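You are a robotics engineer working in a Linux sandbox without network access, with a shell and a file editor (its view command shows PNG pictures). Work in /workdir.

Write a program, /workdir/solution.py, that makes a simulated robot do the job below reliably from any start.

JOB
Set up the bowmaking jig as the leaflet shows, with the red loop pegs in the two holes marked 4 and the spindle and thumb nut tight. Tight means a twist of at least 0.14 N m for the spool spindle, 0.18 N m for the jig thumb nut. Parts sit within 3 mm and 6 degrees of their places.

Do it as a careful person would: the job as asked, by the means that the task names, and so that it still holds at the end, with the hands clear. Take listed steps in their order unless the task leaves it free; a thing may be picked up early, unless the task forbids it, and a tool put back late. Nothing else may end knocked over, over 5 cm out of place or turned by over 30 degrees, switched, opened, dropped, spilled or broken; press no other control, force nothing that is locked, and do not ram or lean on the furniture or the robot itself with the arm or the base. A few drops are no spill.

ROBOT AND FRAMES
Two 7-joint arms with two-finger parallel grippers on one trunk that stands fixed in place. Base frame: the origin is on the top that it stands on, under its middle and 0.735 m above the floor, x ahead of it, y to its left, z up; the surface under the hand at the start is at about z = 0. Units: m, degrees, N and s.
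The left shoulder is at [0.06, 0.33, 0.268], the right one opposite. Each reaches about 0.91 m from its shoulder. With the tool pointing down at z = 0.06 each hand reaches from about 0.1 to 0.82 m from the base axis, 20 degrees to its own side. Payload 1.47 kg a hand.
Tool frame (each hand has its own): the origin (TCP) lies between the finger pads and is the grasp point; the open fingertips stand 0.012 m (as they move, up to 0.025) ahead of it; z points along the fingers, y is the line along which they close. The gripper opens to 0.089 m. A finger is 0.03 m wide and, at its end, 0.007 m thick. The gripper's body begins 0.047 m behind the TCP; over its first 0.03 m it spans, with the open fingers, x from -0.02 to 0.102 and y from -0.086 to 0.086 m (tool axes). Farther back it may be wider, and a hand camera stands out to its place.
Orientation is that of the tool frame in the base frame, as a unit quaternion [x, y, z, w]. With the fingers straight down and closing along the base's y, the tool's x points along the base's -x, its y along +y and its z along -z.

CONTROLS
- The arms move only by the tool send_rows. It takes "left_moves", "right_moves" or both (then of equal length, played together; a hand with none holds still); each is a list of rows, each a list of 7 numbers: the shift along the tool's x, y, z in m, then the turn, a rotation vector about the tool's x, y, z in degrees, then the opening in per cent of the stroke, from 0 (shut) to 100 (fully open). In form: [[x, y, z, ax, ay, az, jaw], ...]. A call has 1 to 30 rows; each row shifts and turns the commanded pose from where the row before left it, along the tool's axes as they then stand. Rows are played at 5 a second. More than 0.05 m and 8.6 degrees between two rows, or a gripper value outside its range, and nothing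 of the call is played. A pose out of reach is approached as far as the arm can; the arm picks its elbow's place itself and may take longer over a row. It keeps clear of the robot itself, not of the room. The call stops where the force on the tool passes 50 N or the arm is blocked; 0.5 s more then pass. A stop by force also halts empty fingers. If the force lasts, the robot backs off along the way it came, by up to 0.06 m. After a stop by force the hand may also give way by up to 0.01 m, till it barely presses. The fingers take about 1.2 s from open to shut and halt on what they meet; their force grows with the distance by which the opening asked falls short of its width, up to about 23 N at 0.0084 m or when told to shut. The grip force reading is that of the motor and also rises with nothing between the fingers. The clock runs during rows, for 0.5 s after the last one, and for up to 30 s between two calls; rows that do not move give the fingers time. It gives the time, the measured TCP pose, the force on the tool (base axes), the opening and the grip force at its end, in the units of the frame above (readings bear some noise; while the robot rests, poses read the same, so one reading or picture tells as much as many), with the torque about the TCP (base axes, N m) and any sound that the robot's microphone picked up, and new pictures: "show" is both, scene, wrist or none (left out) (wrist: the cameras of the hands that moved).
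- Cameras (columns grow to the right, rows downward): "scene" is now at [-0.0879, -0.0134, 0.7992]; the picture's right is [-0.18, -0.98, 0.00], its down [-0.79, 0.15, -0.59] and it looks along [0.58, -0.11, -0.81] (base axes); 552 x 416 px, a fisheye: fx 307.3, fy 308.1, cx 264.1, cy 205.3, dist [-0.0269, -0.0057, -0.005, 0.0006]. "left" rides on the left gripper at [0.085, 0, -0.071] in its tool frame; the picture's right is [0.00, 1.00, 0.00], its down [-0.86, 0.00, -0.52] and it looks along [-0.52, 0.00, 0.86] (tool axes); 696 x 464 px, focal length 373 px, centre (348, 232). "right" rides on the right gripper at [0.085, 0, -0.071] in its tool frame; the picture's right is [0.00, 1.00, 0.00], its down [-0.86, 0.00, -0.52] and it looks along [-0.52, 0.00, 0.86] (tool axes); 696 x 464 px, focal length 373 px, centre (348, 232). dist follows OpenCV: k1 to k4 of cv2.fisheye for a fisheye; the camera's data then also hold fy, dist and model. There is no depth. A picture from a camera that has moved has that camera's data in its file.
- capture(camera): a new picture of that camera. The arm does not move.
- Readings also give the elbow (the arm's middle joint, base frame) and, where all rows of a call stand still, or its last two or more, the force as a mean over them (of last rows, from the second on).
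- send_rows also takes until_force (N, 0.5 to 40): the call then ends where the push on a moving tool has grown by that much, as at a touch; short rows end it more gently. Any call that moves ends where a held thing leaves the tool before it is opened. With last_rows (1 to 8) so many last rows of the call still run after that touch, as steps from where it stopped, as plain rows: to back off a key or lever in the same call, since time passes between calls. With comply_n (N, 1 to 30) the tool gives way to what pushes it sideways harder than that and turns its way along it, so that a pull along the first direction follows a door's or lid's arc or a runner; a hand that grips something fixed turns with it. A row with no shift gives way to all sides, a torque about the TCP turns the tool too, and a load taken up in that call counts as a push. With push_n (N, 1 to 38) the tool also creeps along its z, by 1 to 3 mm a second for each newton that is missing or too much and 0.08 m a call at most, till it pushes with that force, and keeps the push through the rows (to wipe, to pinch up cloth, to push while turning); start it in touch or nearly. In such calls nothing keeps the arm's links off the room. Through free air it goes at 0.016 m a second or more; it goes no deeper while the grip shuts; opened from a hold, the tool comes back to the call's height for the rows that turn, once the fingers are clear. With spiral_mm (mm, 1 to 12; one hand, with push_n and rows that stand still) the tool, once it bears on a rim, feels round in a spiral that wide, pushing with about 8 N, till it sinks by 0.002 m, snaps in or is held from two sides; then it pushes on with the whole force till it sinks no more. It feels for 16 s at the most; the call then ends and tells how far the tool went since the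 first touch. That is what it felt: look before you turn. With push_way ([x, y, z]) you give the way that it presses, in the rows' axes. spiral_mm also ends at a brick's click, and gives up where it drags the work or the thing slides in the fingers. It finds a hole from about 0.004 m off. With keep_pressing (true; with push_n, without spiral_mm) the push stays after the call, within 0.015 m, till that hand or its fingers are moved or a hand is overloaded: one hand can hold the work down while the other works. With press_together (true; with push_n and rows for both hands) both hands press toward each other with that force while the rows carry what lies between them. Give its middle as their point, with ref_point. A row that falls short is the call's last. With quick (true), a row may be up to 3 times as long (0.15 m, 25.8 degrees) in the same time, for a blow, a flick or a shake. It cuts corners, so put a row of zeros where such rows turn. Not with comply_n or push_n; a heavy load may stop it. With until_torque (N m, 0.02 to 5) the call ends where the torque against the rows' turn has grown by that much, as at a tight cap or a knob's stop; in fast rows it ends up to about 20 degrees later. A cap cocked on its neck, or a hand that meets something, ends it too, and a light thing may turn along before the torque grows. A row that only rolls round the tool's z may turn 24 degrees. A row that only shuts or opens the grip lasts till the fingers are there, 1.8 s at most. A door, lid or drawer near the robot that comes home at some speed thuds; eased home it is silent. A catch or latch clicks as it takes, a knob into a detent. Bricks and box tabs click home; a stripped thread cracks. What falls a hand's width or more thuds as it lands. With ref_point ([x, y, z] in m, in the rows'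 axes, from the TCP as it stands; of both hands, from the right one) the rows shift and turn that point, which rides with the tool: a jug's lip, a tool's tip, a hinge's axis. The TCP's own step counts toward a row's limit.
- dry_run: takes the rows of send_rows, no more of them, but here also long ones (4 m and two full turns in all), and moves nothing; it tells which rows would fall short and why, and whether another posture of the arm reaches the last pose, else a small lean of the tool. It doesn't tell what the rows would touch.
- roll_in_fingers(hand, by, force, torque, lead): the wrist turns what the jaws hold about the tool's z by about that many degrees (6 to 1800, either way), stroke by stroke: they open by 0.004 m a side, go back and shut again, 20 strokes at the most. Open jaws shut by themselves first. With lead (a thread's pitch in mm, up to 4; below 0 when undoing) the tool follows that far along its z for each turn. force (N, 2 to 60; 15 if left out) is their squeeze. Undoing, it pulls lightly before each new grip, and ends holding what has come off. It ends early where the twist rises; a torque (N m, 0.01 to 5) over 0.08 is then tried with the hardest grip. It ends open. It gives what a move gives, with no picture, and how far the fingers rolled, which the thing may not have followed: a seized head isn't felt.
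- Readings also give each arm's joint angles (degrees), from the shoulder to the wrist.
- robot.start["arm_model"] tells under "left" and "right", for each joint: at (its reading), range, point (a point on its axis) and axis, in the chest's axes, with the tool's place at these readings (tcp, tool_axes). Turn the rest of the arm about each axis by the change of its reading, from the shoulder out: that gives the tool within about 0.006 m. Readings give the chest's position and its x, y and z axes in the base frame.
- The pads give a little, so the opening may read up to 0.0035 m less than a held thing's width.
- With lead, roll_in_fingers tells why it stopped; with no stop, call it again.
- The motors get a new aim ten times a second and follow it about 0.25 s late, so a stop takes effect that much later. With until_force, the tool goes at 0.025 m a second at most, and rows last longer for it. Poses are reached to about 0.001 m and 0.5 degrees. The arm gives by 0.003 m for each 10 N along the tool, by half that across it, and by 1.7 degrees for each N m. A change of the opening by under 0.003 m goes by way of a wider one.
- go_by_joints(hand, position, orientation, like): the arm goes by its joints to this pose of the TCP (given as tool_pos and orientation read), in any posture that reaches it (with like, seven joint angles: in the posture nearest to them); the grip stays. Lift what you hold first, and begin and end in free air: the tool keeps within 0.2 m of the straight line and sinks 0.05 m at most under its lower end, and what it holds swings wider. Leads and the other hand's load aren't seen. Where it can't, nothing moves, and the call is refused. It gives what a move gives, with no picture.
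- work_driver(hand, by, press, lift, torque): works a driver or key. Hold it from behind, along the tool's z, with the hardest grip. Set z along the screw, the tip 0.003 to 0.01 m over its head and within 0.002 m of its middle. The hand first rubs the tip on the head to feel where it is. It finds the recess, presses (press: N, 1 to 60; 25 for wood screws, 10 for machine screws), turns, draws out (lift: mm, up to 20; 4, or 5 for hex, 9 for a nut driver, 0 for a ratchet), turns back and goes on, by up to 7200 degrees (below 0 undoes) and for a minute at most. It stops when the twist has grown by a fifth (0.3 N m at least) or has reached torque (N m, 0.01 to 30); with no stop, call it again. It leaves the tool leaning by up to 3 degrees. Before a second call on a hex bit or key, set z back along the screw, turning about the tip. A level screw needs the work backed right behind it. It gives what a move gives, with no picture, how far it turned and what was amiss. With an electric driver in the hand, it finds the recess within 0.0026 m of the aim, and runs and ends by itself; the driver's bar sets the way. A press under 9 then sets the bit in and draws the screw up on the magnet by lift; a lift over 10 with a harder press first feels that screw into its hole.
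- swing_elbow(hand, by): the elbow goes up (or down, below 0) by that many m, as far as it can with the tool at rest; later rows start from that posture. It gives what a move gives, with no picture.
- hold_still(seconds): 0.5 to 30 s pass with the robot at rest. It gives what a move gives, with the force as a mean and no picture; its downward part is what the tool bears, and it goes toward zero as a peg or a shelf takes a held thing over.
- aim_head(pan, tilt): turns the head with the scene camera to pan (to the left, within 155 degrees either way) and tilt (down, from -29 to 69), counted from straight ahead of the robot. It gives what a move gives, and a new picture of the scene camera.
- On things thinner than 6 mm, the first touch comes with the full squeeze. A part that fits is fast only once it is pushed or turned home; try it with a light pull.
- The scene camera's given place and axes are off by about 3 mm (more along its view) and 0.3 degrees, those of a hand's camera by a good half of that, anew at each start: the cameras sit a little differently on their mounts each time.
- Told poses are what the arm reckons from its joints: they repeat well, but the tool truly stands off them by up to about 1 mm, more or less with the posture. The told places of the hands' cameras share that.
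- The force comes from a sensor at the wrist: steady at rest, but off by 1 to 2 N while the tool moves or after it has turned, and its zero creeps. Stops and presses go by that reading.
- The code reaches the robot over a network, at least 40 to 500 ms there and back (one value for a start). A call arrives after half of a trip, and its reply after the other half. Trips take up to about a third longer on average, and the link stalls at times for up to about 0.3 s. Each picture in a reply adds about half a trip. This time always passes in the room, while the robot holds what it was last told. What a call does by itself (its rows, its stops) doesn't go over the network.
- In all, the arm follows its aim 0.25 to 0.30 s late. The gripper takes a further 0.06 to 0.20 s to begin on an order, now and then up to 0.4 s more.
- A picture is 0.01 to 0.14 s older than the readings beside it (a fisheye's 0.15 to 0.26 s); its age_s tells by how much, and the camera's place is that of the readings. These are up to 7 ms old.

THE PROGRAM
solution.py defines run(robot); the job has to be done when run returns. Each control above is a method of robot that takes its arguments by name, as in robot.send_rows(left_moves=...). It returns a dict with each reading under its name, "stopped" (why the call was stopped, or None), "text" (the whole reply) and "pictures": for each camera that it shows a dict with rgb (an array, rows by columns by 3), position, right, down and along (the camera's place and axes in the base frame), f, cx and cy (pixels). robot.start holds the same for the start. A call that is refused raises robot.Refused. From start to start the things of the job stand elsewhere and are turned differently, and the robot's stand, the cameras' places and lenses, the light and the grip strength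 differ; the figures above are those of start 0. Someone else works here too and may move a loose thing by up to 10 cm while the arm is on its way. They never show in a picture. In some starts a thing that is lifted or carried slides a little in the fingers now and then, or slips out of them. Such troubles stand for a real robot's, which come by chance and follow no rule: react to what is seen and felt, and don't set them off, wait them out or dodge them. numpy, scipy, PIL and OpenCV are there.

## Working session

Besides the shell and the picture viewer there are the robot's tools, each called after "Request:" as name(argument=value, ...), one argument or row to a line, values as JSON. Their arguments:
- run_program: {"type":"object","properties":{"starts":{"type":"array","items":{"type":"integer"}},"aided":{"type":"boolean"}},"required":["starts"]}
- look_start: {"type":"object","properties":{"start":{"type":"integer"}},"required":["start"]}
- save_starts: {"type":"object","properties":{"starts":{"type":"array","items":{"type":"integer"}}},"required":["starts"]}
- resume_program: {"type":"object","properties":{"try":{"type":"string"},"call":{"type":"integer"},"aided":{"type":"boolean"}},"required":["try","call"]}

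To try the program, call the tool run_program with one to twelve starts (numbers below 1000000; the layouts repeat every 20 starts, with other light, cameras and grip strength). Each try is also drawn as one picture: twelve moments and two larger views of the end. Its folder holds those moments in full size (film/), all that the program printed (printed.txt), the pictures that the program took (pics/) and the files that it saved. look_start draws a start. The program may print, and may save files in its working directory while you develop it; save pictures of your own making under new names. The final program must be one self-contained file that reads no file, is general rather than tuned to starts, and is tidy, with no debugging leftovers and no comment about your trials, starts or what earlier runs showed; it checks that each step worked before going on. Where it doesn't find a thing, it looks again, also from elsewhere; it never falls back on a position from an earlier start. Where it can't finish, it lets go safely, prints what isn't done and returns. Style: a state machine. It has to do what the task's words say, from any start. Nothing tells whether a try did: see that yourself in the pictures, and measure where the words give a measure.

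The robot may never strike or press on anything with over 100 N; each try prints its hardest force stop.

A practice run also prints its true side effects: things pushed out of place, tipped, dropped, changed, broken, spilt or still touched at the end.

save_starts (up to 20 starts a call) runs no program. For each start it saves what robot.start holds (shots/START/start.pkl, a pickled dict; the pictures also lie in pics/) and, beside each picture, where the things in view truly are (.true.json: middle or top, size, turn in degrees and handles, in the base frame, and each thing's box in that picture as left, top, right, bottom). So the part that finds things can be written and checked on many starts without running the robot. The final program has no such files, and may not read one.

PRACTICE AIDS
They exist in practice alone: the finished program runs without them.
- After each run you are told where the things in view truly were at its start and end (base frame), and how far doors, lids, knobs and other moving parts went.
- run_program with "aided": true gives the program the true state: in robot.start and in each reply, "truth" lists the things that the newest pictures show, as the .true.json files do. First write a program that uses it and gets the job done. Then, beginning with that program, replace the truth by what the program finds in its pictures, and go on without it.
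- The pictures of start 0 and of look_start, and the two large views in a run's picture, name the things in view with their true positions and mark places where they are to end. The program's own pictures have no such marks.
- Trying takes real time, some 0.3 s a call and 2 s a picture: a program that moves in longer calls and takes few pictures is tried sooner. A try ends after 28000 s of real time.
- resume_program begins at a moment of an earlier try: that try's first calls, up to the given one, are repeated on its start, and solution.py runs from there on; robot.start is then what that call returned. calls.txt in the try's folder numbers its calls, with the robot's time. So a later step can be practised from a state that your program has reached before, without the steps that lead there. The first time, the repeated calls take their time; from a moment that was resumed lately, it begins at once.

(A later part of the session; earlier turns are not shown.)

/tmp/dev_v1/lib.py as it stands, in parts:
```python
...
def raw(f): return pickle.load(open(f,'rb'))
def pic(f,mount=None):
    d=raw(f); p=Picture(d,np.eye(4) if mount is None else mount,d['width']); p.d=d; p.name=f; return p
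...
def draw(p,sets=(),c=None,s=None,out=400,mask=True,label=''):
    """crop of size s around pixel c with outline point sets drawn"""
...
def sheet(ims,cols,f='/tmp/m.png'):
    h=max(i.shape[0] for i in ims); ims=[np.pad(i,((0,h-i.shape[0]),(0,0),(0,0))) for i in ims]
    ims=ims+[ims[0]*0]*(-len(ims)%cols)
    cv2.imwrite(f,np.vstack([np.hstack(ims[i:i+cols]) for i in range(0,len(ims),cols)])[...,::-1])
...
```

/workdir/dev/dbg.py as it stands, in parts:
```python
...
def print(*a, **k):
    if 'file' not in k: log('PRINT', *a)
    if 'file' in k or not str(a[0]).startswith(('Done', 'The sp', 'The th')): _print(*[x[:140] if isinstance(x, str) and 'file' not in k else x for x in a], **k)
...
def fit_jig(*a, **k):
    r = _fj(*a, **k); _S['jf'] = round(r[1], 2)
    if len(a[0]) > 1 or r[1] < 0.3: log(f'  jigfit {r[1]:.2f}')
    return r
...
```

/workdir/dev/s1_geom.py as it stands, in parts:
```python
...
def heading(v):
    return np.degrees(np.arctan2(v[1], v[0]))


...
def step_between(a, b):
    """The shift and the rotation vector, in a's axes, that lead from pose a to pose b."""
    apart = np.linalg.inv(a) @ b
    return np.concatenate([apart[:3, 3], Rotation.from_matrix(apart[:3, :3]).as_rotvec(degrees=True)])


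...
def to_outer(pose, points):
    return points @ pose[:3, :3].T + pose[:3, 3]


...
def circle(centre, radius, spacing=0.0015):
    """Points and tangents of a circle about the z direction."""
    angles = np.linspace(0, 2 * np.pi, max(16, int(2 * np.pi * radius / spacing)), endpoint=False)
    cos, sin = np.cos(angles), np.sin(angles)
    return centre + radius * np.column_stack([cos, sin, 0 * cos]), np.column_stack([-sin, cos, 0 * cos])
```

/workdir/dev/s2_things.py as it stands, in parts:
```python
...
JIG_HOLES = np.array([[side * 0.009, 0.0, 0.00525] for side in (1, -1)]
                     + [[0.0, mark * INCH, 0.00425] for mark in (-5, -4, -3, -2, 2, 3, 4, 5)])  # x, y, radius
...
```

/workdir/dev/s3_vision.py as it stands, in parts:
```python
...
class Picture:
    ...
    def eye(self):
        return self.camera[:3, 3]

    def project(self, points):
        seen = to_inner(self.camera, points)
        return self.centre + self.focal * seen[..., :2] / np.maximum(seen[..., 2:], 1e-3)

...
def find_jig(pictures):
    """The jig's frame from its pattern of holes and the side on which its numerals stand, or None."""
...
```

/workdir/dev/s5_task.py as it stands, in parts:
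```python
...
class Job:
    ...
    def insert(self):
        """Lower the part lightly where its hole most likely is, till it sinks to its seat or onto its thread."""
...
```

```bash
cd /workdir/runs; sed -n '/CHOOSE loop peg/,/part does not go in/p' 015_start41/log.txt | grep -v " jig " | cut -c1-170 | sed 's/  */ /g' | head -48
```

```text
[267s c143] CHOOSE loop peg
[267s c143] plan ('right', 'yaw 60 tilt 0', 'grip', [0.0, 0.0, 12.0], True, [0.384, -0.124, 0.02], 'yaw -0 tilt 0') 2.0s
[272s c144] LOCATE loop peg
[281s c150] look p025 right [ 0.341 -0.012 0.202] J [ 40 -6 1 129 18 59 77]
[286s c154] look p026 right [0.306 0.116 0.154] J [48 24 14 97 -1 74 17]
[286s c154] search loop peg [0.58, 0.55] ['[0.259 0.125 0.041] t0 e-t [-2.3 -4.5 -6.4] tilt 0', '[0.259 0.063 0.041] t0 e-t [-1.7 -7. -5.8] tilt 0'] 2.2s
[286s c154] APPROACH loop peg
[286s c154] plan ('right', 'yaw 60 tilt 0', 'grip', [0.0, 0.0, 12.0], True, [0.384, -0.124, 0.02], 'yaw -0 tilt 0') 1.5s
[292s c156] PICK loop peg
[293s c158] look p027 right [0.259 0.063 0.113] J [ 46 4 17 132 -2 44 5]
[293s c158] search loop peg [0.44, 0.39] ['[0.26 0.064 0.042] t0 e-t [-0.5 -6.1 -4.6] tilt 0', '[0.259 0.125 0.041] t0 e-t [-2.3 -4.5 -6.4] tilt 0'] 3.3s
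[308s c166] shut 0.0156 25.0
[312s c168] MEASURE loop peg
[321s c174] look p028 right [ 0.384 -0.134 0.117] J [ 27 -7 4 145 1 42 30]
[328s c176] touch [-0.4 0.2 7.1] z 0.0866 foot [ -0.2 -10.1 -4.9] F [0.1 0.1 0.2]
[330s c179] look p029 right [ 0.382 -0.136 0.09 ] J [ 26 -4 5 147 0 37 31]
[330s c179] held [ 0.3 0.1 50.6] lean -0.1 e-t [-5.2 0.2 -0.1] tilt 1
[330s c179] INSERT loop peg
[338s c185] ease 7.0 foot [ 0.5 -0. -0.2] F [0.1 0.1 0.4] stop
[348s c192] ease 7.0 foot [ 1. -0.3 -0.2] F [ 0.1 -0.1 2.6] 
[357s c199] ease 7.0 foot [ 1. -0.4 -0.1] F [ 0.1 -0.4 3.1] 
[367s c206] ease 7.0 foot [-1.9 -0.5 -0.3] F [ 0. -0.1 0.6] 
[368s c207] MEASURE loop peg
[371s c212] look p030 right [ 0.381 -0.135 0.111] J [ 26 -7 5 146 1 41 30]
[377s c214] touch [-0.6 0.8 11.9] z 0.0865 foot [-0.7 -9.3 -0.1] F [0. 0. 0.5]
[379s c217] look p031 right [ 0.38 -0.135 0.089] J [ 26 -4 5 147 0 37 31]
[379s c217] held [-0.3 0.1 50.5] lean 0.4 e-t [-5.8 -0. -0.1] tilt 1
[379s c217] INSERT loop peg
[389s c223] ease 7.0 foot [-0.9 0.8 -0.1] F [-0.1 0.2 2.4] 
[398s c230] ease 7.0 foot [-0.2 1.5 -0.2] F [-0.1 -0.1 3.1] 
[408s c237] ease 7.0 foot [-0.2 -0.3 0.1] F [-0.2 0.4 0.8] 
[418s c244] ease 7.0 foot [-0.6 -1.2 -0.1] F [-0.5 0.2 1.1] 
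[419s c245] MEASURE loop peg
[422s c250] look p032 right [ 0.382 -0.136 0.112] J [ 26 -7 6 146 1 41 31]
[428s c252] touch [-0.2 -0. 12. ] z 0.0865 foot [ -0.4 -10. -0. ] F [-0.1 -0.2 0.6]
[430s c255] look p033 right [ 0.381 -0.136 0.089] J [ 26 -4 6 147 0 36 31]
[430s c255] held [-0.4 0.2 50.5] lean 0.4 e-t [-5.6 -0.1 -0.5] tilt 0
[430s c255] INSERT loop peg
[438s c261] ease 7.0 foot [ 2.2 0.7 -0.2] F [-0.2 0.1 0.4] stop
[448s c268] ease 7.0 foot [-2.9 -0.1 -0.2] F [-0.4 -0.4 3. ] 
[456s c275] ease 7.0 foot [-0.3 1.4 -0.3] F [-0.2 -0.2 0.5] stop
[466s c282] ease 7.0 foot [-0.1 -1.4 -0. ] F [0.5 0.2 0.6] 
[467s c283] MEASURE loop peg
[470s c288] look p034 right [ 0.381 -0.136 0.112] J [ 25 -8 6 146 1 40 31]
[476s c290] touch [-0.4 0.4 12. ] z 0.0865 foot [-0.8 -9.8 0. ] F [-0.1 0.3 0.2]
[479s c293] look p035 right [ 0.381 -0.136 0.09 ] J [ 25 -4 6 147 0 37 31]
[479s c293] held [-0.2 0.2 50.5] lean 0.2 e-t [-6. 0.1 0.1] tilt 1
[479s c293] INSERT loop peg
```

```bash
cd /workdir/runs; for r in 01[35]_start*; do echo $r $(grep -m4 "jigfit\| cal " $r/log.txt | cut -d']' -f2- | tr -s ' ' | tr '\n' ' '); done; cd ..; cat > /tmp/c.py <<'E'
import sys; sys.path.insert(0,'/workdir/dev')
from lib import *
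r='/workdir/runs/015_start41'
ps=[pic(f) for f in sorted(glob.glob(r+'/p0*.pkl'))[:12]]
jig=find_jig(ps[:6]); print(jig[:3,3],heading(jig[:,0]))
rim=lambda j: to_outer(j,np.vstack([circle([x,y,0],r,0.003)[0] for x,y,r in JIG_HOLES]))
ims=[]
for g in (ps[6:9],ps[9:12]):
    before=[draw(p,[rim(jig)],p.project(jig[:3,3]),480,520) for p in g]
    f,c=fit_jig(g,jig,[],[0.004,0.004,0.0005,0.1,0.1,1.5],8,np.array([0.002,0.002,0.003,0.2,0.2,0.2])); print(g[0].d['side'],f[:3,3],heading(f[:,0]),c,step_between(np.eye(4),g[0].mount))
ims=before+[draw(p,[rim(f)],p.project(jig[:3,3]),480,520) for p in g]
sheet(ims,3)
E
python3 /tmp/c.py
```

```text
013_start11 jigfit 0.81 jigfit 0.81 cal right [380.8 81.3 36. ] [ 1.2 -0.3 0.3] cal left [380.7 80.1 36.1] [-1.1 -1.5 0.2]
013_start16 jigfit 0.66 jigfit 0.84 cal right [379.2 129.7 35.9] [-1.6 1.2 -1.6] cal left [380. 130.4 36. ] [1. 0.2 1.9]
013_start19 jigfit 0.82 jigfit 0.79 cal right [380.1 -19. 36. ] [-0.5 -1. -0.7] cal left [381.2 -19.1 35.9] [ 0.3 0.3 -4.4]
013_start2 jigfit 0.83 jigfit 0.66 cal right [431. -69.6 35.9] [-0.1 1.6 -2.1] cal left [430.8 -69.5 36. ] [ 2.6 -0.3 0.7]
013_start21 jigfit 0.58 jigfit 0.57 cal right [380.6 -18.7 36.1] [ 1.5 -0.7 2.9] cal left [380.1 -19.5 36. ] [0.6 0.5 2.3]
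013_start27 jigfit 0.82 jigfit 0.71 cal right [431. 28.2 36. ] [-0.1 -0.1 -1.6] cal left [430.5 29.2 36.1] [-1.3 -0.8 1.8]
013_start3 jigfit 0.75 jigfit 0.69 cal right [430. 80. 35.9] [ 2.1 -0.2 -4.2] cal left [431.1 79. 36. ] [ 0.2 -0.6 0.6]
013_start33 jigfit 0.77 jigfit 0.83 cal right [379.6 30.2 36. ] [ 0.7 -0.9 0.1] cal left [379.6 29.9 36.1] [ 1.2 -0.1 2.3]
013_start4 jigfit 0.74 jigfit 0.81 cal right [381.2 -19.9 36. ] [-0.4 0.3 1.5] cal left [381.7 -19.9 36.1] [-0.1 -0.8 2.4]
013_start5 jigfit 0.75 jigfit 0.82 cal right [379. 80.6 36. ] [ 0.1 -0.5 0.3] cal left [379.6 80.7 36. ] [-0.8 0.7 0.4]
013_start6 jigfit 0.68 jigfit 0.67 cal right [378.7 31.7 36. ] [-0.6 0.2 -1.6] cal left [380.4 29.2 36. ] [-0.4 0.5 -0.2]
013_start8 jigfit 0.75 jigfit 0.80 cal right [429.7 79.9 36.1] [ 0.8 -0.5 2. ] cal left [430.4 79.1 35.9] [ 0.7 0.9 -1. ]
015_start10 jigfit 0.52 jigfit 0.62 cal right [381.7 80.2 35.9] [-0.8 0.7 -2.4] cal left [381.1 81.3 35.9] [-0.3 -0.5 -4.9]
015_start12 jigfit 0.75 jigfit 0.76 cal right [430.6 130.7 36. ] [1.5 0.6 2.2] cal left [431.7 130.6 35.9] [-1. 0. -5.3]
015_start14 jigfit 0.77 jigfit 0.59 cal right [430.8 -20.1 36. ] [-1.7 0.5 1.6] cal left [430.5 -20.7 36. ] [ 0. -1. -0.7]
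015_start15 jigfit 0.84 jigfit 0.61 cal right [431.1 -20.8 36. ] [-0.4 1.2 0.8] cal left [430.6 -20.9 36. ] [-0.1 0.2 -1.5]
015_start24 jigfit 0.76 jigfit 0.67 cal right [381.4 -19. 36. ] [ 1.7 0.1 -0.8] cal left [380.9 -20.1 36.1] [-1. 0.2 3.3]
015_start26 jigfit 0.76 jigfit 0.67 cal right [381. 31.6 36. ] [-0.7 1. 2.9] cal left [380.6 31.1 36. ] [ 0.7 -0.4 -1.4]
015_start31 jigfit 0.76 jigfit 0.77 cal right [380.7 79.8 36. ] [-0.1 -1. -0.6] cal left [379.9 80. 36. ] [ 0.7 -1.7 -1.4]
015_start36 jigfit 0.82 jigfit 0.80 cal right [381.4 129.1 36.1] [ 0.6 -0.6 2.7] cal left [379.9 130.1 36. ] [-0.7 -1.2 -1.1]
015_start41 jigfit 0.82 jigfit 0.31 cal right [383.9 -22.2 36. ] [ 1.4 0.9 -0.8] cal left [380. -20.3 35.9] [-1.1 0.9 -1.7]
015_start53 jigfit 0.55 jigfit 0.80 cal right [380. 28.6 35.9] [ 0.7 0.3 -3.5] cal left [379.8 30.1 36. ] [-1.7 -1. -2.8]
015_start7 jigfit 0.79 jigfit 0.64 cal right [431.1 30.8 36.1] [ 1.6 -1.7 3.7] cal left [430.9 30.5 36. ] [ 1.2 -0.2 -0.1]
015_start9 jigfit 0.72 jigfit 0.70 cal right [431.3 30.1 36. ] [ 0.4 0.1 -0.2] cal left [430.9 30.4 36. ] [ 0.1 -0.7 -1.1]
[ 0.38271007 -0.02341658  0.036     ] 0.0
left [ 0.37997406 -0.02029612  0.03592454] 0.004348440877873968 0.8220794555130122 [-0.00108461  0.00088359 -0.00173954 -0.02429363 -0.08540447 -0.02977426]
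right [ 0.38392997 -0.02220896  0.03595153] -0.16552726674239987 0.307299571218701 [ 0.00140446  0.00086248 -0.00084098 -0.03369214  0.04397465 -0.00131432]
```

View /tmp/m.png

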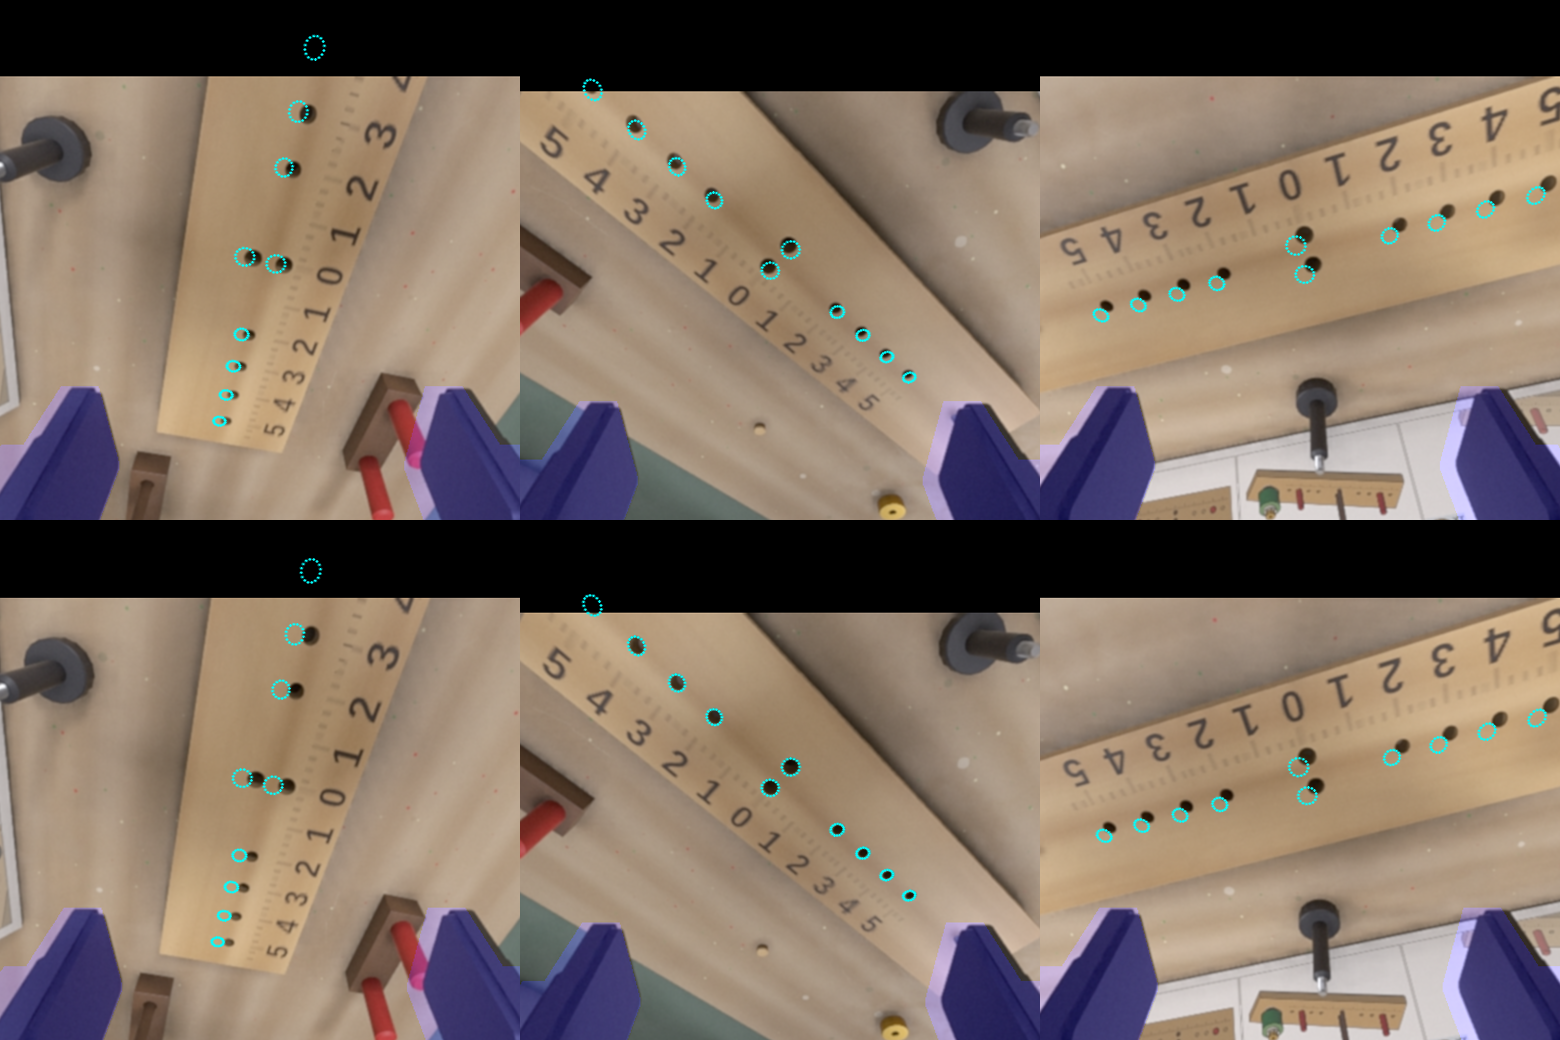

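```bash
cd /workdir/runs; sed -n '/CHOOSE spindle/,/INSERT spindle/p' 015_start26/log.txt | grep -v " look \| jig \|noway" | cut -c1-200 | sed 's/  */ /g' | head -70; echo; grep -A22 "slipped" 015_start9/log.txt | grep -v " look " | cut -c1-220 | sed 's/  */ /g' | head -20; sed -n '/slipped/,/INSERT dowel/p' 015_start9/log.txt | grep "plan\|search dowel\|held\|shut" | cut -c1-200 | sed 's/  */ /g'
```

```text
[447s c249] CHOOSE spindle
[447s c249] plan ('left', 'yaw -4 tilt 56', 'grip', [-11.0, 0.0, 18.0], False, [0.241, -0.028, 0.009], 'yaw -90 tilt 45') 0.3s
[447s c249] LOCATE spindle
[454s c256] objection [ 0.063 -0.156 0.136] yaw 135 tilt 0 12 (row 6: the arm would meet the other arm; short by 0.01 m and 27.0 deg
[454s c257] objection [ 0.063 -0.156 0.136] yaw 135 tilt 0 14 (row 9: the arm would meet the other arm; short by 0.003 m and 19.0 de
[454s c258] objection [ 0.063 -0.156 0.136] yaw 135 tilt 0 14 (row 4: the arm would meet the other arm; short by 0.005 m and 27.0 de
[460s c262] search spindle [0.51] ['[ 0.088 -0.181 0.01 ] t101 e-t [-0.1 1.1 -1.2] tilt 101'] 1.2s
[460s c262] APPROACH spindle
[460s c262] plan ('left', 'yaw -3 tilt 56', 'grip', [-11.0, -0.0, 18.0], False, [0.241, -0.028, 0.009], 'yaw -90 tilt 45') 0.2s
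[460s c263] objection [ 0.075 -0.18 0.028] yaw -3 tilt 56 10 (row 10: the arm would meet the robot's body; short by 0.031 m and 0.0
[460s c264] objection [ 0.075 -0.18 0.028] yaw -3 tilt 56 10 (row 10: the arm would meet the robot's body; short by 0.031 m and 0.0
[460s c265] objection [ 0.075 -0.18 0.028] yaw -3 tilt 56 10 (row 10: the arm would meet the robot's body; short by 0.031 m and 0.0
[460s c265] plan ('left', 'yaw 177 tilt 41', 'grip', [11.0, 0.0, 24.0], False, [0.24, -0.108, 0.009], 'yaw -90 tilt 60') 0.4s
[460s c266] objection [ 0.076 -0.18 0.034] yaw 177 tilt 41 13 (row 1: the arm would meet the other arm; short by 0.047 m and 0.0 deg
[460s c267] objection [ 0.076 -0.18 0.034] yaw 177 tilt 41 13 (row 1: the arm would meet the other arm; short by 0.047 m and 0.0 deg
[460s c268] objection [ 0.076 -0.18 0.034] yaw 177 tilt 41 13 (row 1: the arm would meet the other arm; short by 0.047 m and 0.0 deg
[460s c268] plan ('left', 'yaw -3 tilt 11', 'grip', [0.0, 0.0, 21.0], False, [0.259, -0.08, 0.027], 'yaw -60 tilt 12') 0.2s
[460s c269] objection [ 0.079 -0.18 0.029] yaw -3 tilt 11 9 (row 7: the arm would meet the robot's body; short by 0.009 m and 5.0 
[460s c270] objection [ 0.079 -0.18 0.029] yaw -3 tilt 11 9 (row 7: the arm would meet the robot's body; short by 0.005 m and 6.0 
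[460s c271] objection [ 0.079 -0.18 0.029] yaw -3 tilt 11 9 (row 4: the arm would meet the other arm; short by 0.011 m and 12.0 de
[460s c271] plan ('left', 'yaw 177 tilt 11', 'grip', [-0.0, 0.0, 21.0], False, [0.241, -0.085, 0.027], 'yaw 90 tilt 12') 0.2s
[460s c272] objection [ 0.079 -0.18 0.029] yaw 177 tilt 11 13 (row 1: the arm would meet the other arm; short by 0.028 m and 0.0 deg
[460s c273] objection [ 0.079 -0.18 0.029] yaw 177 tilt 11 13 (row 1: the arm would meet the other arm; short by 0.028 m and 0.0 deg
[460s c274] objection [ 0.079 -0.18 0.029] yaw 177 tilt 11 13 (row 1: the arm would meet the other arm; short by 0.028 m and 0.0 deg
[460s c274] plan ('left', 'yaw -3 tilt 19', 'grip', [11.0, 0.0, 18.0], False, [0.259, -0.08, 0.027], 'yaw -60 tilt 18') 0.3s
[460s c275] objection [ 0.079 -0.18 0.029] yaw -3 tilt 19 9 (row 5: the arm would meet the other arm; short by 0.01 m and 6.0 degr
[460s c276] objection [ 0.079 -0.18 0.029] yaw -3 tilt 19 9 (row 7: the arm would meet the other arm; short by 0.012 m and 18.0 de
[460s c277] objection [ 0.079 -0.18 0.029] yaw -3 tilt 19 9 (row 3: the arm would meet the other arm; short by 0.007 m and 10.0 de
[460s c277] plan ('left', 'yaw 177 tilt 19', 'grip', [-11.0, 0.0, 18.0], False, [0.222, -0.08, 0.027], 'yaw 60 tilt 18') 0.4s
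[460s c278] objection [ 0.079 -0.18 0.029] yaw 177 tilt 19 13 (row 1: the arm would meet the other arm; short by 0.018 m and 0.0 deg
[460s c279] objection [ 0.079 -0.18 0.029] yaw 177 tilt 19 13 (row 1: the arm would meet the other arm; short by 0.018 m and 0.0 deg
[460s c280] objection [ 0.079 -0.18 0.029] yaw 177 tilt 19 13 (row 1: the arm would meet the other arm; short by 0.018 m and 0.0 deg
[460s c280] plan None 0.1s
[460s c280] CHOOSE spindle
[460s c280] plan ('right', 'yaw 177 tilt 41', 'grip', [11.0, 0.0, 24.0], False, [0.5, -0.289, 0.009], 'yaw 0 tilt 60') 0.5s
[472s c283] LOCATE spindle
[484s c293] search spindle [0.5] ['[ 0.089 -0.18 0.011] t101 e-t [1. 1.7 0.2] tilt 101'] 1.1s
[484s c293] APPROACH spindle
[484s c293] plan ('right', 'yaw 176 tilt 41', 'grip', [11.0, 0.0, 22.0], False, [0.5, -0.289, 0.009], 'yaw 0 tilt 60') 0.5s
[484s c294] objection [ 0.078 -0.18 0.034] yaw 176 tilt 41 9 (row 9: the arm would meet the robot's body; short by 0.016 m and 0.0 
[484s c295] objection [ 0.078 -0.18 0.034] yaw 176 tilt 41 9 (row 9: the arm would meet the robot's body; short by 0.016 m and 0.0 
[484s c296] objection [ 0.078 -0.18 0.034] yaw 176 tilt 41 9 (row 9: the arm would meet the robot's body; short by 0.016 m and 0.0 
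[484s c296] plan ('right', 'yaw -4 tilt 34', 'grip', [11.0, 0.0, 18.0], False, [0.511, -0.367, 0.027], 'yaw -30 tilt 34') 0.4s
[492s c298] PICK spindle
[493s c300] search spindle [0.43] ['[ 0.089 -0.181 0.011] t101 e-t [ 1.1 1.5 -0.1] tilt 101'] 3.4s
[505s c305] shut 0.012 28.0
[508s c307] SET_DOWN spindle
[520s c313] touch [ 0.8 -0.2 8.3] z 0.0402 foot [ 131.5 -214.3 -8.3] F [-0.1 0.4 0.5]
[523s c315] CHOOSE spindle
[523s c315] plan ('left', 'yaw -30 tilt 56', 'grip', [-11.0, -0.0, 15.0], False, [0.261, -0.008, 0.009], 'yaw -90 tilt 45') 0.8s
[530s c317] LOCATE spindle
[549s c327] search spindle [0.65] ['[ 0.479 -0.348 0.019] t101 e-t [ 0.5 1.2 -1.2] tilt 101'] 1.2s
[549s c327] APPROACH spindle
[549s c327] plan ('left', 'yaw -31 tilt 56', 'grip', [-11.0, 0.0, 18.0], False, [0.261, -0.008, 0.009], 'yaw -90 tilt 45') 0.4s
[555s c329] PICK spindle
[556s c331] search spindle [0.59] ['[ 0.479 -0.348 0.019] t101 e-t [ 0.4 1.4 -1. ] tilt 101'] 2.7s
[564s c333] touch [ 0.2 -1. 5.8] z 0.0489 foot None F [0.3 0.4 0.4]
[564s c333] PRINT PICK: the fingers met something on the way down
[564s c333] RECOVER spindle
[567s c335] SURVEY spindle
[596s c357] TAKE_STOCK spindle
[596s c357] search spindle [0.56, 0.17] ['[ 0.48 -0.347 0.017] t101 e-t [ 1.3 1.8 -3.2] tilt 101'] 5.9s
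[596s c357] search spool [0.55] ['[ 0.356 -0.273 0.03 ] t0 e-t [ 0.6 1.6 -0.3] tilt 0'] 4.0s
[596s c357] search washer [0.62, 0.05] ['[0.265 0.234 0.014] t0 e-t [ 0.4 1.8 -0. ] tilt 0'] 4.6s
[596s c357] search thumb nut [0.52] ['[ 0.241 -0.217 0.015] t0 e-t [ 0.2 1.8 -0.3] tilt 0'] 2.0s
[596s c357] CHOOSE spindle
[596s c357] plan ('right', 'yaw -31 tilt 4', 'grip', [0.0, -0.0, 21.0], False, [0.279, 0.044, 0.027], 'yaw 60 tilt 4') 0.5s
[596s c357] LOCATE spindle
[627s c366] search spindle [0.55] ['[ 0.48 -0.347 0.02 ] t101 e-t [ 0.8 1.8 -0.5] tilt 101'] 1.2s
[627s c366] APPROACH spindle

[163s c72] PRINT MEASURE: the part slipped out of the fingers
[163s c72] RECOVER dowel
[166s c74] SURVEY dowel
[198s c95] TAKE_STOCK dowel
[198s c95] search dowel [0.43, 0.29, 0.0] ['[0.481 0.31 0.072] t0 e-t [-0.3 0.3 -0.1] tilt 0', '[0.357 0.044 0.023] t83 e-t [ 3.2 -0.7 -8.3] tilt 107'] 9.5s
[198s c95] search loop peg [0.66, 0.64] ['[0.311 0.18 0.047] t0 e-t [ 0.1 0. -0.4] tilt 0', '[0.311 0.12 0.047] t0 e-t [ 0.2 -0.1 0.4] tilt 0'] 5.4s
[198s c95] search spindle [0.66, 0.15] ['[ 0.531 -0.105 0.047] t0 e-t [ 0.7 -0.6 0.1] tilt 0'] 8.3s
[198s c95] search spool [0.56] ['[ 0.419 -0.256 0.03 ] t0 e-t [ 0.8 -0.1 0.1] tilt 0'] 4.7s
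[198s c95] search washer [0.6, 0.2] ['[0.539 0.026 0.013] t0 e-t [ 0.7 -0.4 -0.6] tilt 0'] 5.0s
[198s c95] search thumb nut [0.63] ['[ 0.465 -0.381 0.014] t0 e-t [ 0.5 -0.4 -1.2] tilt 0'] 1.7s
[198s c95] CHOOSE dowel
[198s c95] plan ('left', 'yaw -159 tilt 37', 'grip', [11.0, 0.0, 18.0], True, [0.422, 0.03, 0.018], 'yaw -0 tilt 60') 0.8s
[233s c97] LOCATE dowel
[244s c106] search dowel [0.51, 0.09, 0.08] ['[0.354 0.045 0.032] t72 e-t [ 0.3 -0. 1.4] tilt 107'] 3.8s
[244s c106] APPROACH dowel
[198s c95] search dowel [0.43, 0.29, 0.0] ['[0.481 0.31 0.072] t0 e-t [-0.3 0.3 -0.1] tilt 0', '[0.357 0.044 0.023] t83 e-t [ 3.2 -0.7 -8.3] tilt 107'] 9.5s
[198s c95] plan ('left', 'yaw -159 tilt 37', 'grip', [11.0, 0.0, 18.0], True, [0.422, 0.03, 0.018], 'yaw -0 tilt 60') 0.8s
[244s c106] search dowel [0.51, 0.09, 0.08] ['[0.354 0.045 0.032] t72 e-t [ 0.3 -0. 1.4] tilt 107'] 3.8s
[244s c106] plan ('left', 'yaw 23 tilt 27', 'grip', [11.0, -0.0, 22.0], True, [0.422, 0.03, 0.018], 'yaw -0 tilt 45') 0.4s
[254s c110] search dowel [0.56, 0.09] ['[0.354 0.045 0.031] t72 e-t [0. 0.3 0.5] tilt 107'] 6.6s
[273s c118] shut 0.0101 22.9
[292s c130] held [-51.7 0. 85.3] lean 44.9 e-t [ 1. 0.1 -0.1] tilt 179
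```

```bash
cd /workdir; cat > /tmp/c.py <<'E'
import sys; sys.path.insert(0,'/workdir/dev')
from lib import *
r='/workdir/runs/015_start24'
fs=sorted(glob.glob(r+'/p0*.pkl')); M={raw(f)['side']:raw(f)['mount'] for f in (fs[20],fs[14])}
ps=[pic(f,M[raw(f)['side']]) for f in fs[:12]]
ims=[draw(p,[],None,None,400,label=p.name[-8:]+p.d['side']) for p in ps]
sheet(ims,4)
E
python3 /tmp/c.py && echo ok
```

```text
ok
```

```bash
cd /workdir/dev; wc -l *.py; cat build.sh; cat s1_geom.py s2_things.py
```

```text
    71 arm0.py
    51 base.py
    57 d1.py
    91 dbg.py
    15 e1.py
    30 e2.py
    35 e3.py
    23 e4.py
    41 e5.py
    34 e6.py
     5 ed.py
    37 lib.py
    16 mont.py
   122 s1_geom.py
   150 s2_things.py
   358 s3_vision.py
   331 s4_arm.py
   546 s5_task.py
    27 ut.py
    56 x1.py
  2096 total
#!/bin/bash
# build.sh [final]
cd /workdir
cat dev/s1_geom.py dev/s2_things.py dev/s3_vision.py dev/s4_arm.py dev/s5_task.py > solution.py
[ "$1" = final ] || cat dev/dbg.py $1 >> solution.py
python3 -m py_compile solution.py
"""Set up the bowmaking jig: two dowels, two loop pegs, spindle, spool, washer and thumb nut.

All things are found with the hand cameras. Poses are 4 x 4 matrices in the base frame; units are m, degrees and N.
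"""

from contextlib import suppress
from dataclasses import dataclass
from enum import Enum, auto
from functools import lru_cache
from itertools import combinations, product

import cv2
import numpy as np
from scipy import ndimage, optimize
from scipy.spatial.transform import Rotation

# ---------------------------------------------------------------- geometry

UP = np.array([0.0, 0.0, 1.0])


def unit(v):
    return v / np.maximum(np.linalg.norm(v, axis=-1, keepdims=True), 1e-12)


def wrap(degrees):
    return (degrees + 180.0) % 360.0 - 180.0


def heading(v):
    return np.degrees(np.arctan2(v[1], v[0]))


def direction(degrees):
    return np.array([np.cos(np.radians(degrees)), np.sin(np.radians(degrees)), 0.0])


def angle_between(a, b):
    return np.degrees(np.arctan2(np.linalg.norm(np.cross(a, b)), np.dot(a, b)))


def turn(rotation_vector):
    return Rotation.from_rotvec(rotation_vector, degrees=True).as_matrix()


def swing(a, b):
    """The shortest rotation that takes direction a to direction b."""
    return turn(unit(np.cross(a, b)) * angle_between(a, b))


def frame(position, rotation=np.eye(3)):
    pose = np.eye(4)
    pose[:3, :3], pose[:3, 3] = rotation, position
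    return pose


def from_step(step):
    """The pose made by a shift and a rotation vector."""
    return frame(step[:3], turn(step[3:]))


def step_between(a, b):
    """The shift and the rotation vector, in a's axes, that lead from pose a to pose b."""
    apart = np.linalg.inv(a) @ b
    return np.concatenate([apart[:3, 3], Rotation.from_matrix(apart[:3, :3]).as_rotvec(degrees=True)])


def distance(a, b):
    return np.linalg.norm(a[:3, 3] - b[:3, 3])


def alike(a, b, shift, degrees):
    return distance(a, b) < shift and np.linalg.norm(step_between(a, b)[3:]) < degrees


def tilt(pose):
    return angle_between(pose[:3, 2], UP)


def shifted(pose, by):
    return frame(pose[:3, 3] + by, pose[:3, :3])


def at_least(pose, z):
    return shifted(pose, UP * max(0.0, z - pose[2, 3]))


def to_outer(pose, points):
    return points @ pose[:3, :3].T + pose[:3, 3]


def to_inner(pose, points):
    return (points - pose[:3, 3]) @ pose[:3, :3]


def tool_rotation(yaw, lean=0.0):
    """Fingers down with the camera on the side `yaw`; a positive lean raises the camera."""
    return turn(UP * yaw) @ np.diag([1.0, -1.0, -1.0]) @ turn([0, lean, 0])


def tool_yaw(pose):
    return heading(swing(pose[:3, 2], -UP) @ pose[:3, 0])


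def within(points, area, margin=0.0):
    """Whether points lie in an area (x from, x to, y from, y to)."""
    x, y = points[..., 0], points[..., 1]
    return (x > area[0] - margin) & (x < area[1] + margin) & (y > area[2] - margin) & (y < area[3] + margin)


def grid(area, step, z=0.0):
    x, y = np.meshgrid(np.arange(area[0], area[1], step), np.arange(area[2], area[3], step), indexing="ij")
    return np.dstack([x, y, np.full_like(x, z)])


def circle(centre, radius, spacing=0.0015):
    """Points and tangents of a circle about the z direction."""
    angles = np.linspace(0, 2 * np.pi, max(16, int(2 * np.pi * radius / spacing)), endpoint=False)
    cos, sin = np.cos(angles), np.sin(angles)
    return centre + radius * np.column_stack([cos, sin, 0 * cos]), np.column_stack([-sin, cos, 0 * cos])


# ---------------------------------------------------------------- the kit


@dataclass(frozen=True)
class Part:
    """A round part. Its frame has the origin at its foot and z along its axis."""

    name: str
    barrels: tuple  # (from, to, radius) of the cylinders that make up its shape
    coloured: int  # so many of the first barrels have the colour below
    colour: tuple  # ranges of warmth, tint and lightness, measured against the board's wood
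    grip: float  # the height at which it is gripped
    width: float  # its width there
    bore: float = 0.0  # the radius of its through hole
    sunk: float = 0.0  # how deep it stands in its holder
    lying: float = 90.0  # its tilt when it lies on its side
    reversible: bool = True

    @property
    def length(self):
        return max(top for _, top, _ in self.barrels)

    @property
    def radius(self):
        return max(radius for _, _, radius in self.barrels)

    def middle(self, pose):
        return to_outer(pose, UP * self.length / 2)

    def placed(self, middle, rotation):
        return frame(middle - rotation[:, 2] * self.length / 2, rotation)

    def reversed(self, pose):
        return pose @ from_step([0, 0, self.length, 0, 180, 0])

    def same_pose(self, a, b):
        crossing = np.linalg.norm(np.cross(a[:3, 2], b[:3, 2]))
        return np.linalg.norm(self.middle(a) - self.middle(b)) < 0.004 and crossing * self.length < 0.006

    def lowest(self, pose):
        rise, sideways = pose[2, 2], np.hypot(pose[0, 2], pose[1, 2])
        return pose[2, 3] + min(z * rise - radius * sideways for *ends, radius in self.barrels for z in ends)

    def rims(self, pose, start=0.0):
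        """For each barrel, points round its two ends; what lies below `start` is left out."""
        return [to_outer(pose, np.vstack([circle(UP * max(z, start), radius, 0.005)[0] for z in ends]))
                for *ends, radius in self.barrels]


DOWEL = Part("dowel", ((0.001, 0.119, 0.005), (0.0, 0.12, 0.004)),
             1, ((-0.17, 0.35), (0.03, 0.2), (-9, -0.25)), grip=0.088, width=0.01, sunk=0.018)
PEG = Part("loop peg", ((0.016, 0.064, 0.008), (0.016, 0.066, 0.0062), (0.0015, 0.016, 0.004), (0.0, 0.016, 0.0028)),
           2, ((0.0, 9), (0.35, 9), (-9, 9)), grip=0.044, width=0.016, sunk=0.016, reversible=False)
SPINDLE = Part("spindle", ((0.0005, 0.0135, 0.0156), (0.0, 0.063, 0.006), (0.0, 0.075, 0.003)),
               2, ((-0.6, -0.11), (-0.06, 0.11), (-9, -0.2)), grip=0.042, width=0.012, lying=101.5, reversible=False)
SPOOL = Part("spool", ((0.0, 0.002, 0.028), (0.04, 0.042, 0.028), (0.0, 0.042, 0.0265)),
             3, ((-0.5, 0.15), (-9, -0.29), (-9, 9)), grip=0.026, width=0.056, bore=0.0065)
WASHER = Part("washer", ((0.0, 0.009, 0.0168),),
              1, ((-0.5, -0.095), (-0.08, 0.06), (-0.5, 9)), grip=0.0045, width=0.0335, bore=0.0066)
NUT = Part("thumb nut", ((0.0, 0.012, 0.0127),),
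           1, ((0.24, 9), (-0.6, -0.11), (-9, 9)), grip=0.006, width=0.0255, bore=0.0036)

# The jig's frame has its origin on the jig's top at the zero mark; the numerals lie toward -x.
INCH = 0.0254
BOARD_TOP, HOLDER_TOP, JIG_TOP = 0.009, 0.03, 0.036
JIG_HOLES = np.array([[side * 0.009, 0.0, 0.00525] for side in (1, -1)]
                     + [[0.0, mark * INCH, 0.00425] for mark in (-5, -4, -3, -2, 2, 3, 4, 5)])  # x, y, radius
STUD = (0.0, -0.185)
THREAD_PITCH_MM = 1.0
NUMERALS_AREA = (-0.041, -0.029, -0.135, 0.135)
JIG_AREA = (-0.048, 0.048, -0.23, 0.15)
HOLDER_AREA = (-0.016, 0.016, -0.03, 0.03)  # round each of its holes
BOARD_AREA = (-0.22, 0.355, -0.48, 0.40)
LEAFLET_AREA = (0.155, 0.355, -0.255, 0.175)
LEAFLET_SLOPE = 1.4


@dataclass(frozen=True)
class Step:
    """One step of the leaflet. Heights are those of the part's foot over the jig's top."""

    name: str
    part: Part
    spot: tuple  # on the jig
    entry: float  # where the part would stop if it missed its hole
    seat: float  # where it ends
    thread: float = 0.0  # the way down to the seat that is screwed
    twist: float = 0.0  # what counts as tight, in N m

    def pose(self, jig, height=None):
        return frame(to_outer(jig, np.array([*self.spot, self.seat if height is None else height])))

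    def holds(self, jig, pose):
        """Whether a part at this pose is on its seat or, if it is screwed, somewhere on its thread."""
        off = pose[:3, 3] - self.pose(jig, self.seat + self.thread / 2)[:3, 3]
        return np.hypot(*off[:2]) < 0.004 and abs(off[2]) < self.thread / 2 + 0.0025 and tilt(pose) < 8


STEPS = (
    Step("first dowel in its centre hole", DOWEL, (-0.009, 0.0), 0.0, -0.018),
    Step("second dowel in its centre hole", DOWEL, (0.009, 0.0), 0.0, -0.018),
    Step("first loop peg in a hole marked 4", PEG, (0.0, -4 * INCH), 0.0, -0.016),
    Step("second loop peg in a hole marked 4", PEG, (0.0, 4 * INCH), 0.0, -0.016),
    Step("spindle tight on the stud", SPINDLE, STUD, 0.009, 0.0, thread=0.006, twist=0.14),
    Step("spool on the spindle", SPOOL, STUD, 0.075, 0.014),
    Step("washer on the spool", WASHER, STUD, 0.075, 0.056),
    Step("thumb nut tight on the spindle", NUT, STUD, 0.075, 0.065, thread=0.006, twist=0.18),
)

# ---------------------------------------------------------------- the hand, in its tool frame

STROKE = 0.089
PALM = 0.046  # behind the TCP
CAMERA = frame([0.085, 0.0, -0.071], turn([0, -31.3, 0]) @ turn([0, 0, 90]))
HAND_BLOCKS = (  # x, y and z ranges of the links, the camera, the body and the wrist
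    ((-0.02, 0.02), (-0.075, 0.075), (-0.077, -PALM)),
    ((0.02, 0.102), (-0.05, 0.05), (-0.12, -0.047)),
    ((-0.04, 0.04), (-0.06, 0.06), (-0.16, -0.077)),
    ((-0.05, 0.05), (-0.05, 0.05), (-0.26, -0.16)),
)
WRIST_RINGS = ((-0.225, 0.08), (-0.235, 0.105), (-0.25, 0.117), (-0.27, 0.121), (-0.29, 0.117))  # z and radius


def fingertip(opening):
    """How far the fingertips stand ahead of the TCP; they swing on a parallel linkage."""
    return np.sqrt(0.055 ** 2 - ((opening - 0.018) / 2) ** 2) - 0.03


def finger_blocks(opening):
    """The x, y and z ranges of the blocks that make up both fingers."""
    inner, tip = opening / 2, fingertip(opening)
    pieces = ((0.015, 0.008, 0.0, 0.02), (0.015, 0.013, 0.02, 0.045), (0.018, 0.03, 0.045, 0.065))
    return [((-half, half), sorted([side * inner, side * (inner + thick)]), (tip - far, tip - near))
            for side in (1, -1) for half, thick, near, far in pieces]


def surface(block, step):
    axes = [np.linspace(low, high, int((high - low) / step) + 2) for low, high in block]
    points = np.array(np.meshgrid(*axes)).reshape(3, -1).T
    return points[((points == points.min(0)) | (points == points.max(0))).any(1)]


@lru_cache(maxsize=None)
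def hand_points(*openings):
    """Points all over the hand, with the fingers at each of these openings."""
    fingers = [surface(block, 0.005) for opening in openings for block in finger_blocks(opening)]
    wrist = [circle(UP * z, radius, 0.012)[0] for z, radius in WRIST_RINGS]
    return np.vstack(fingers + [surface(block, 0.009) for block in HAND_BLOCKS] + wrist)
```

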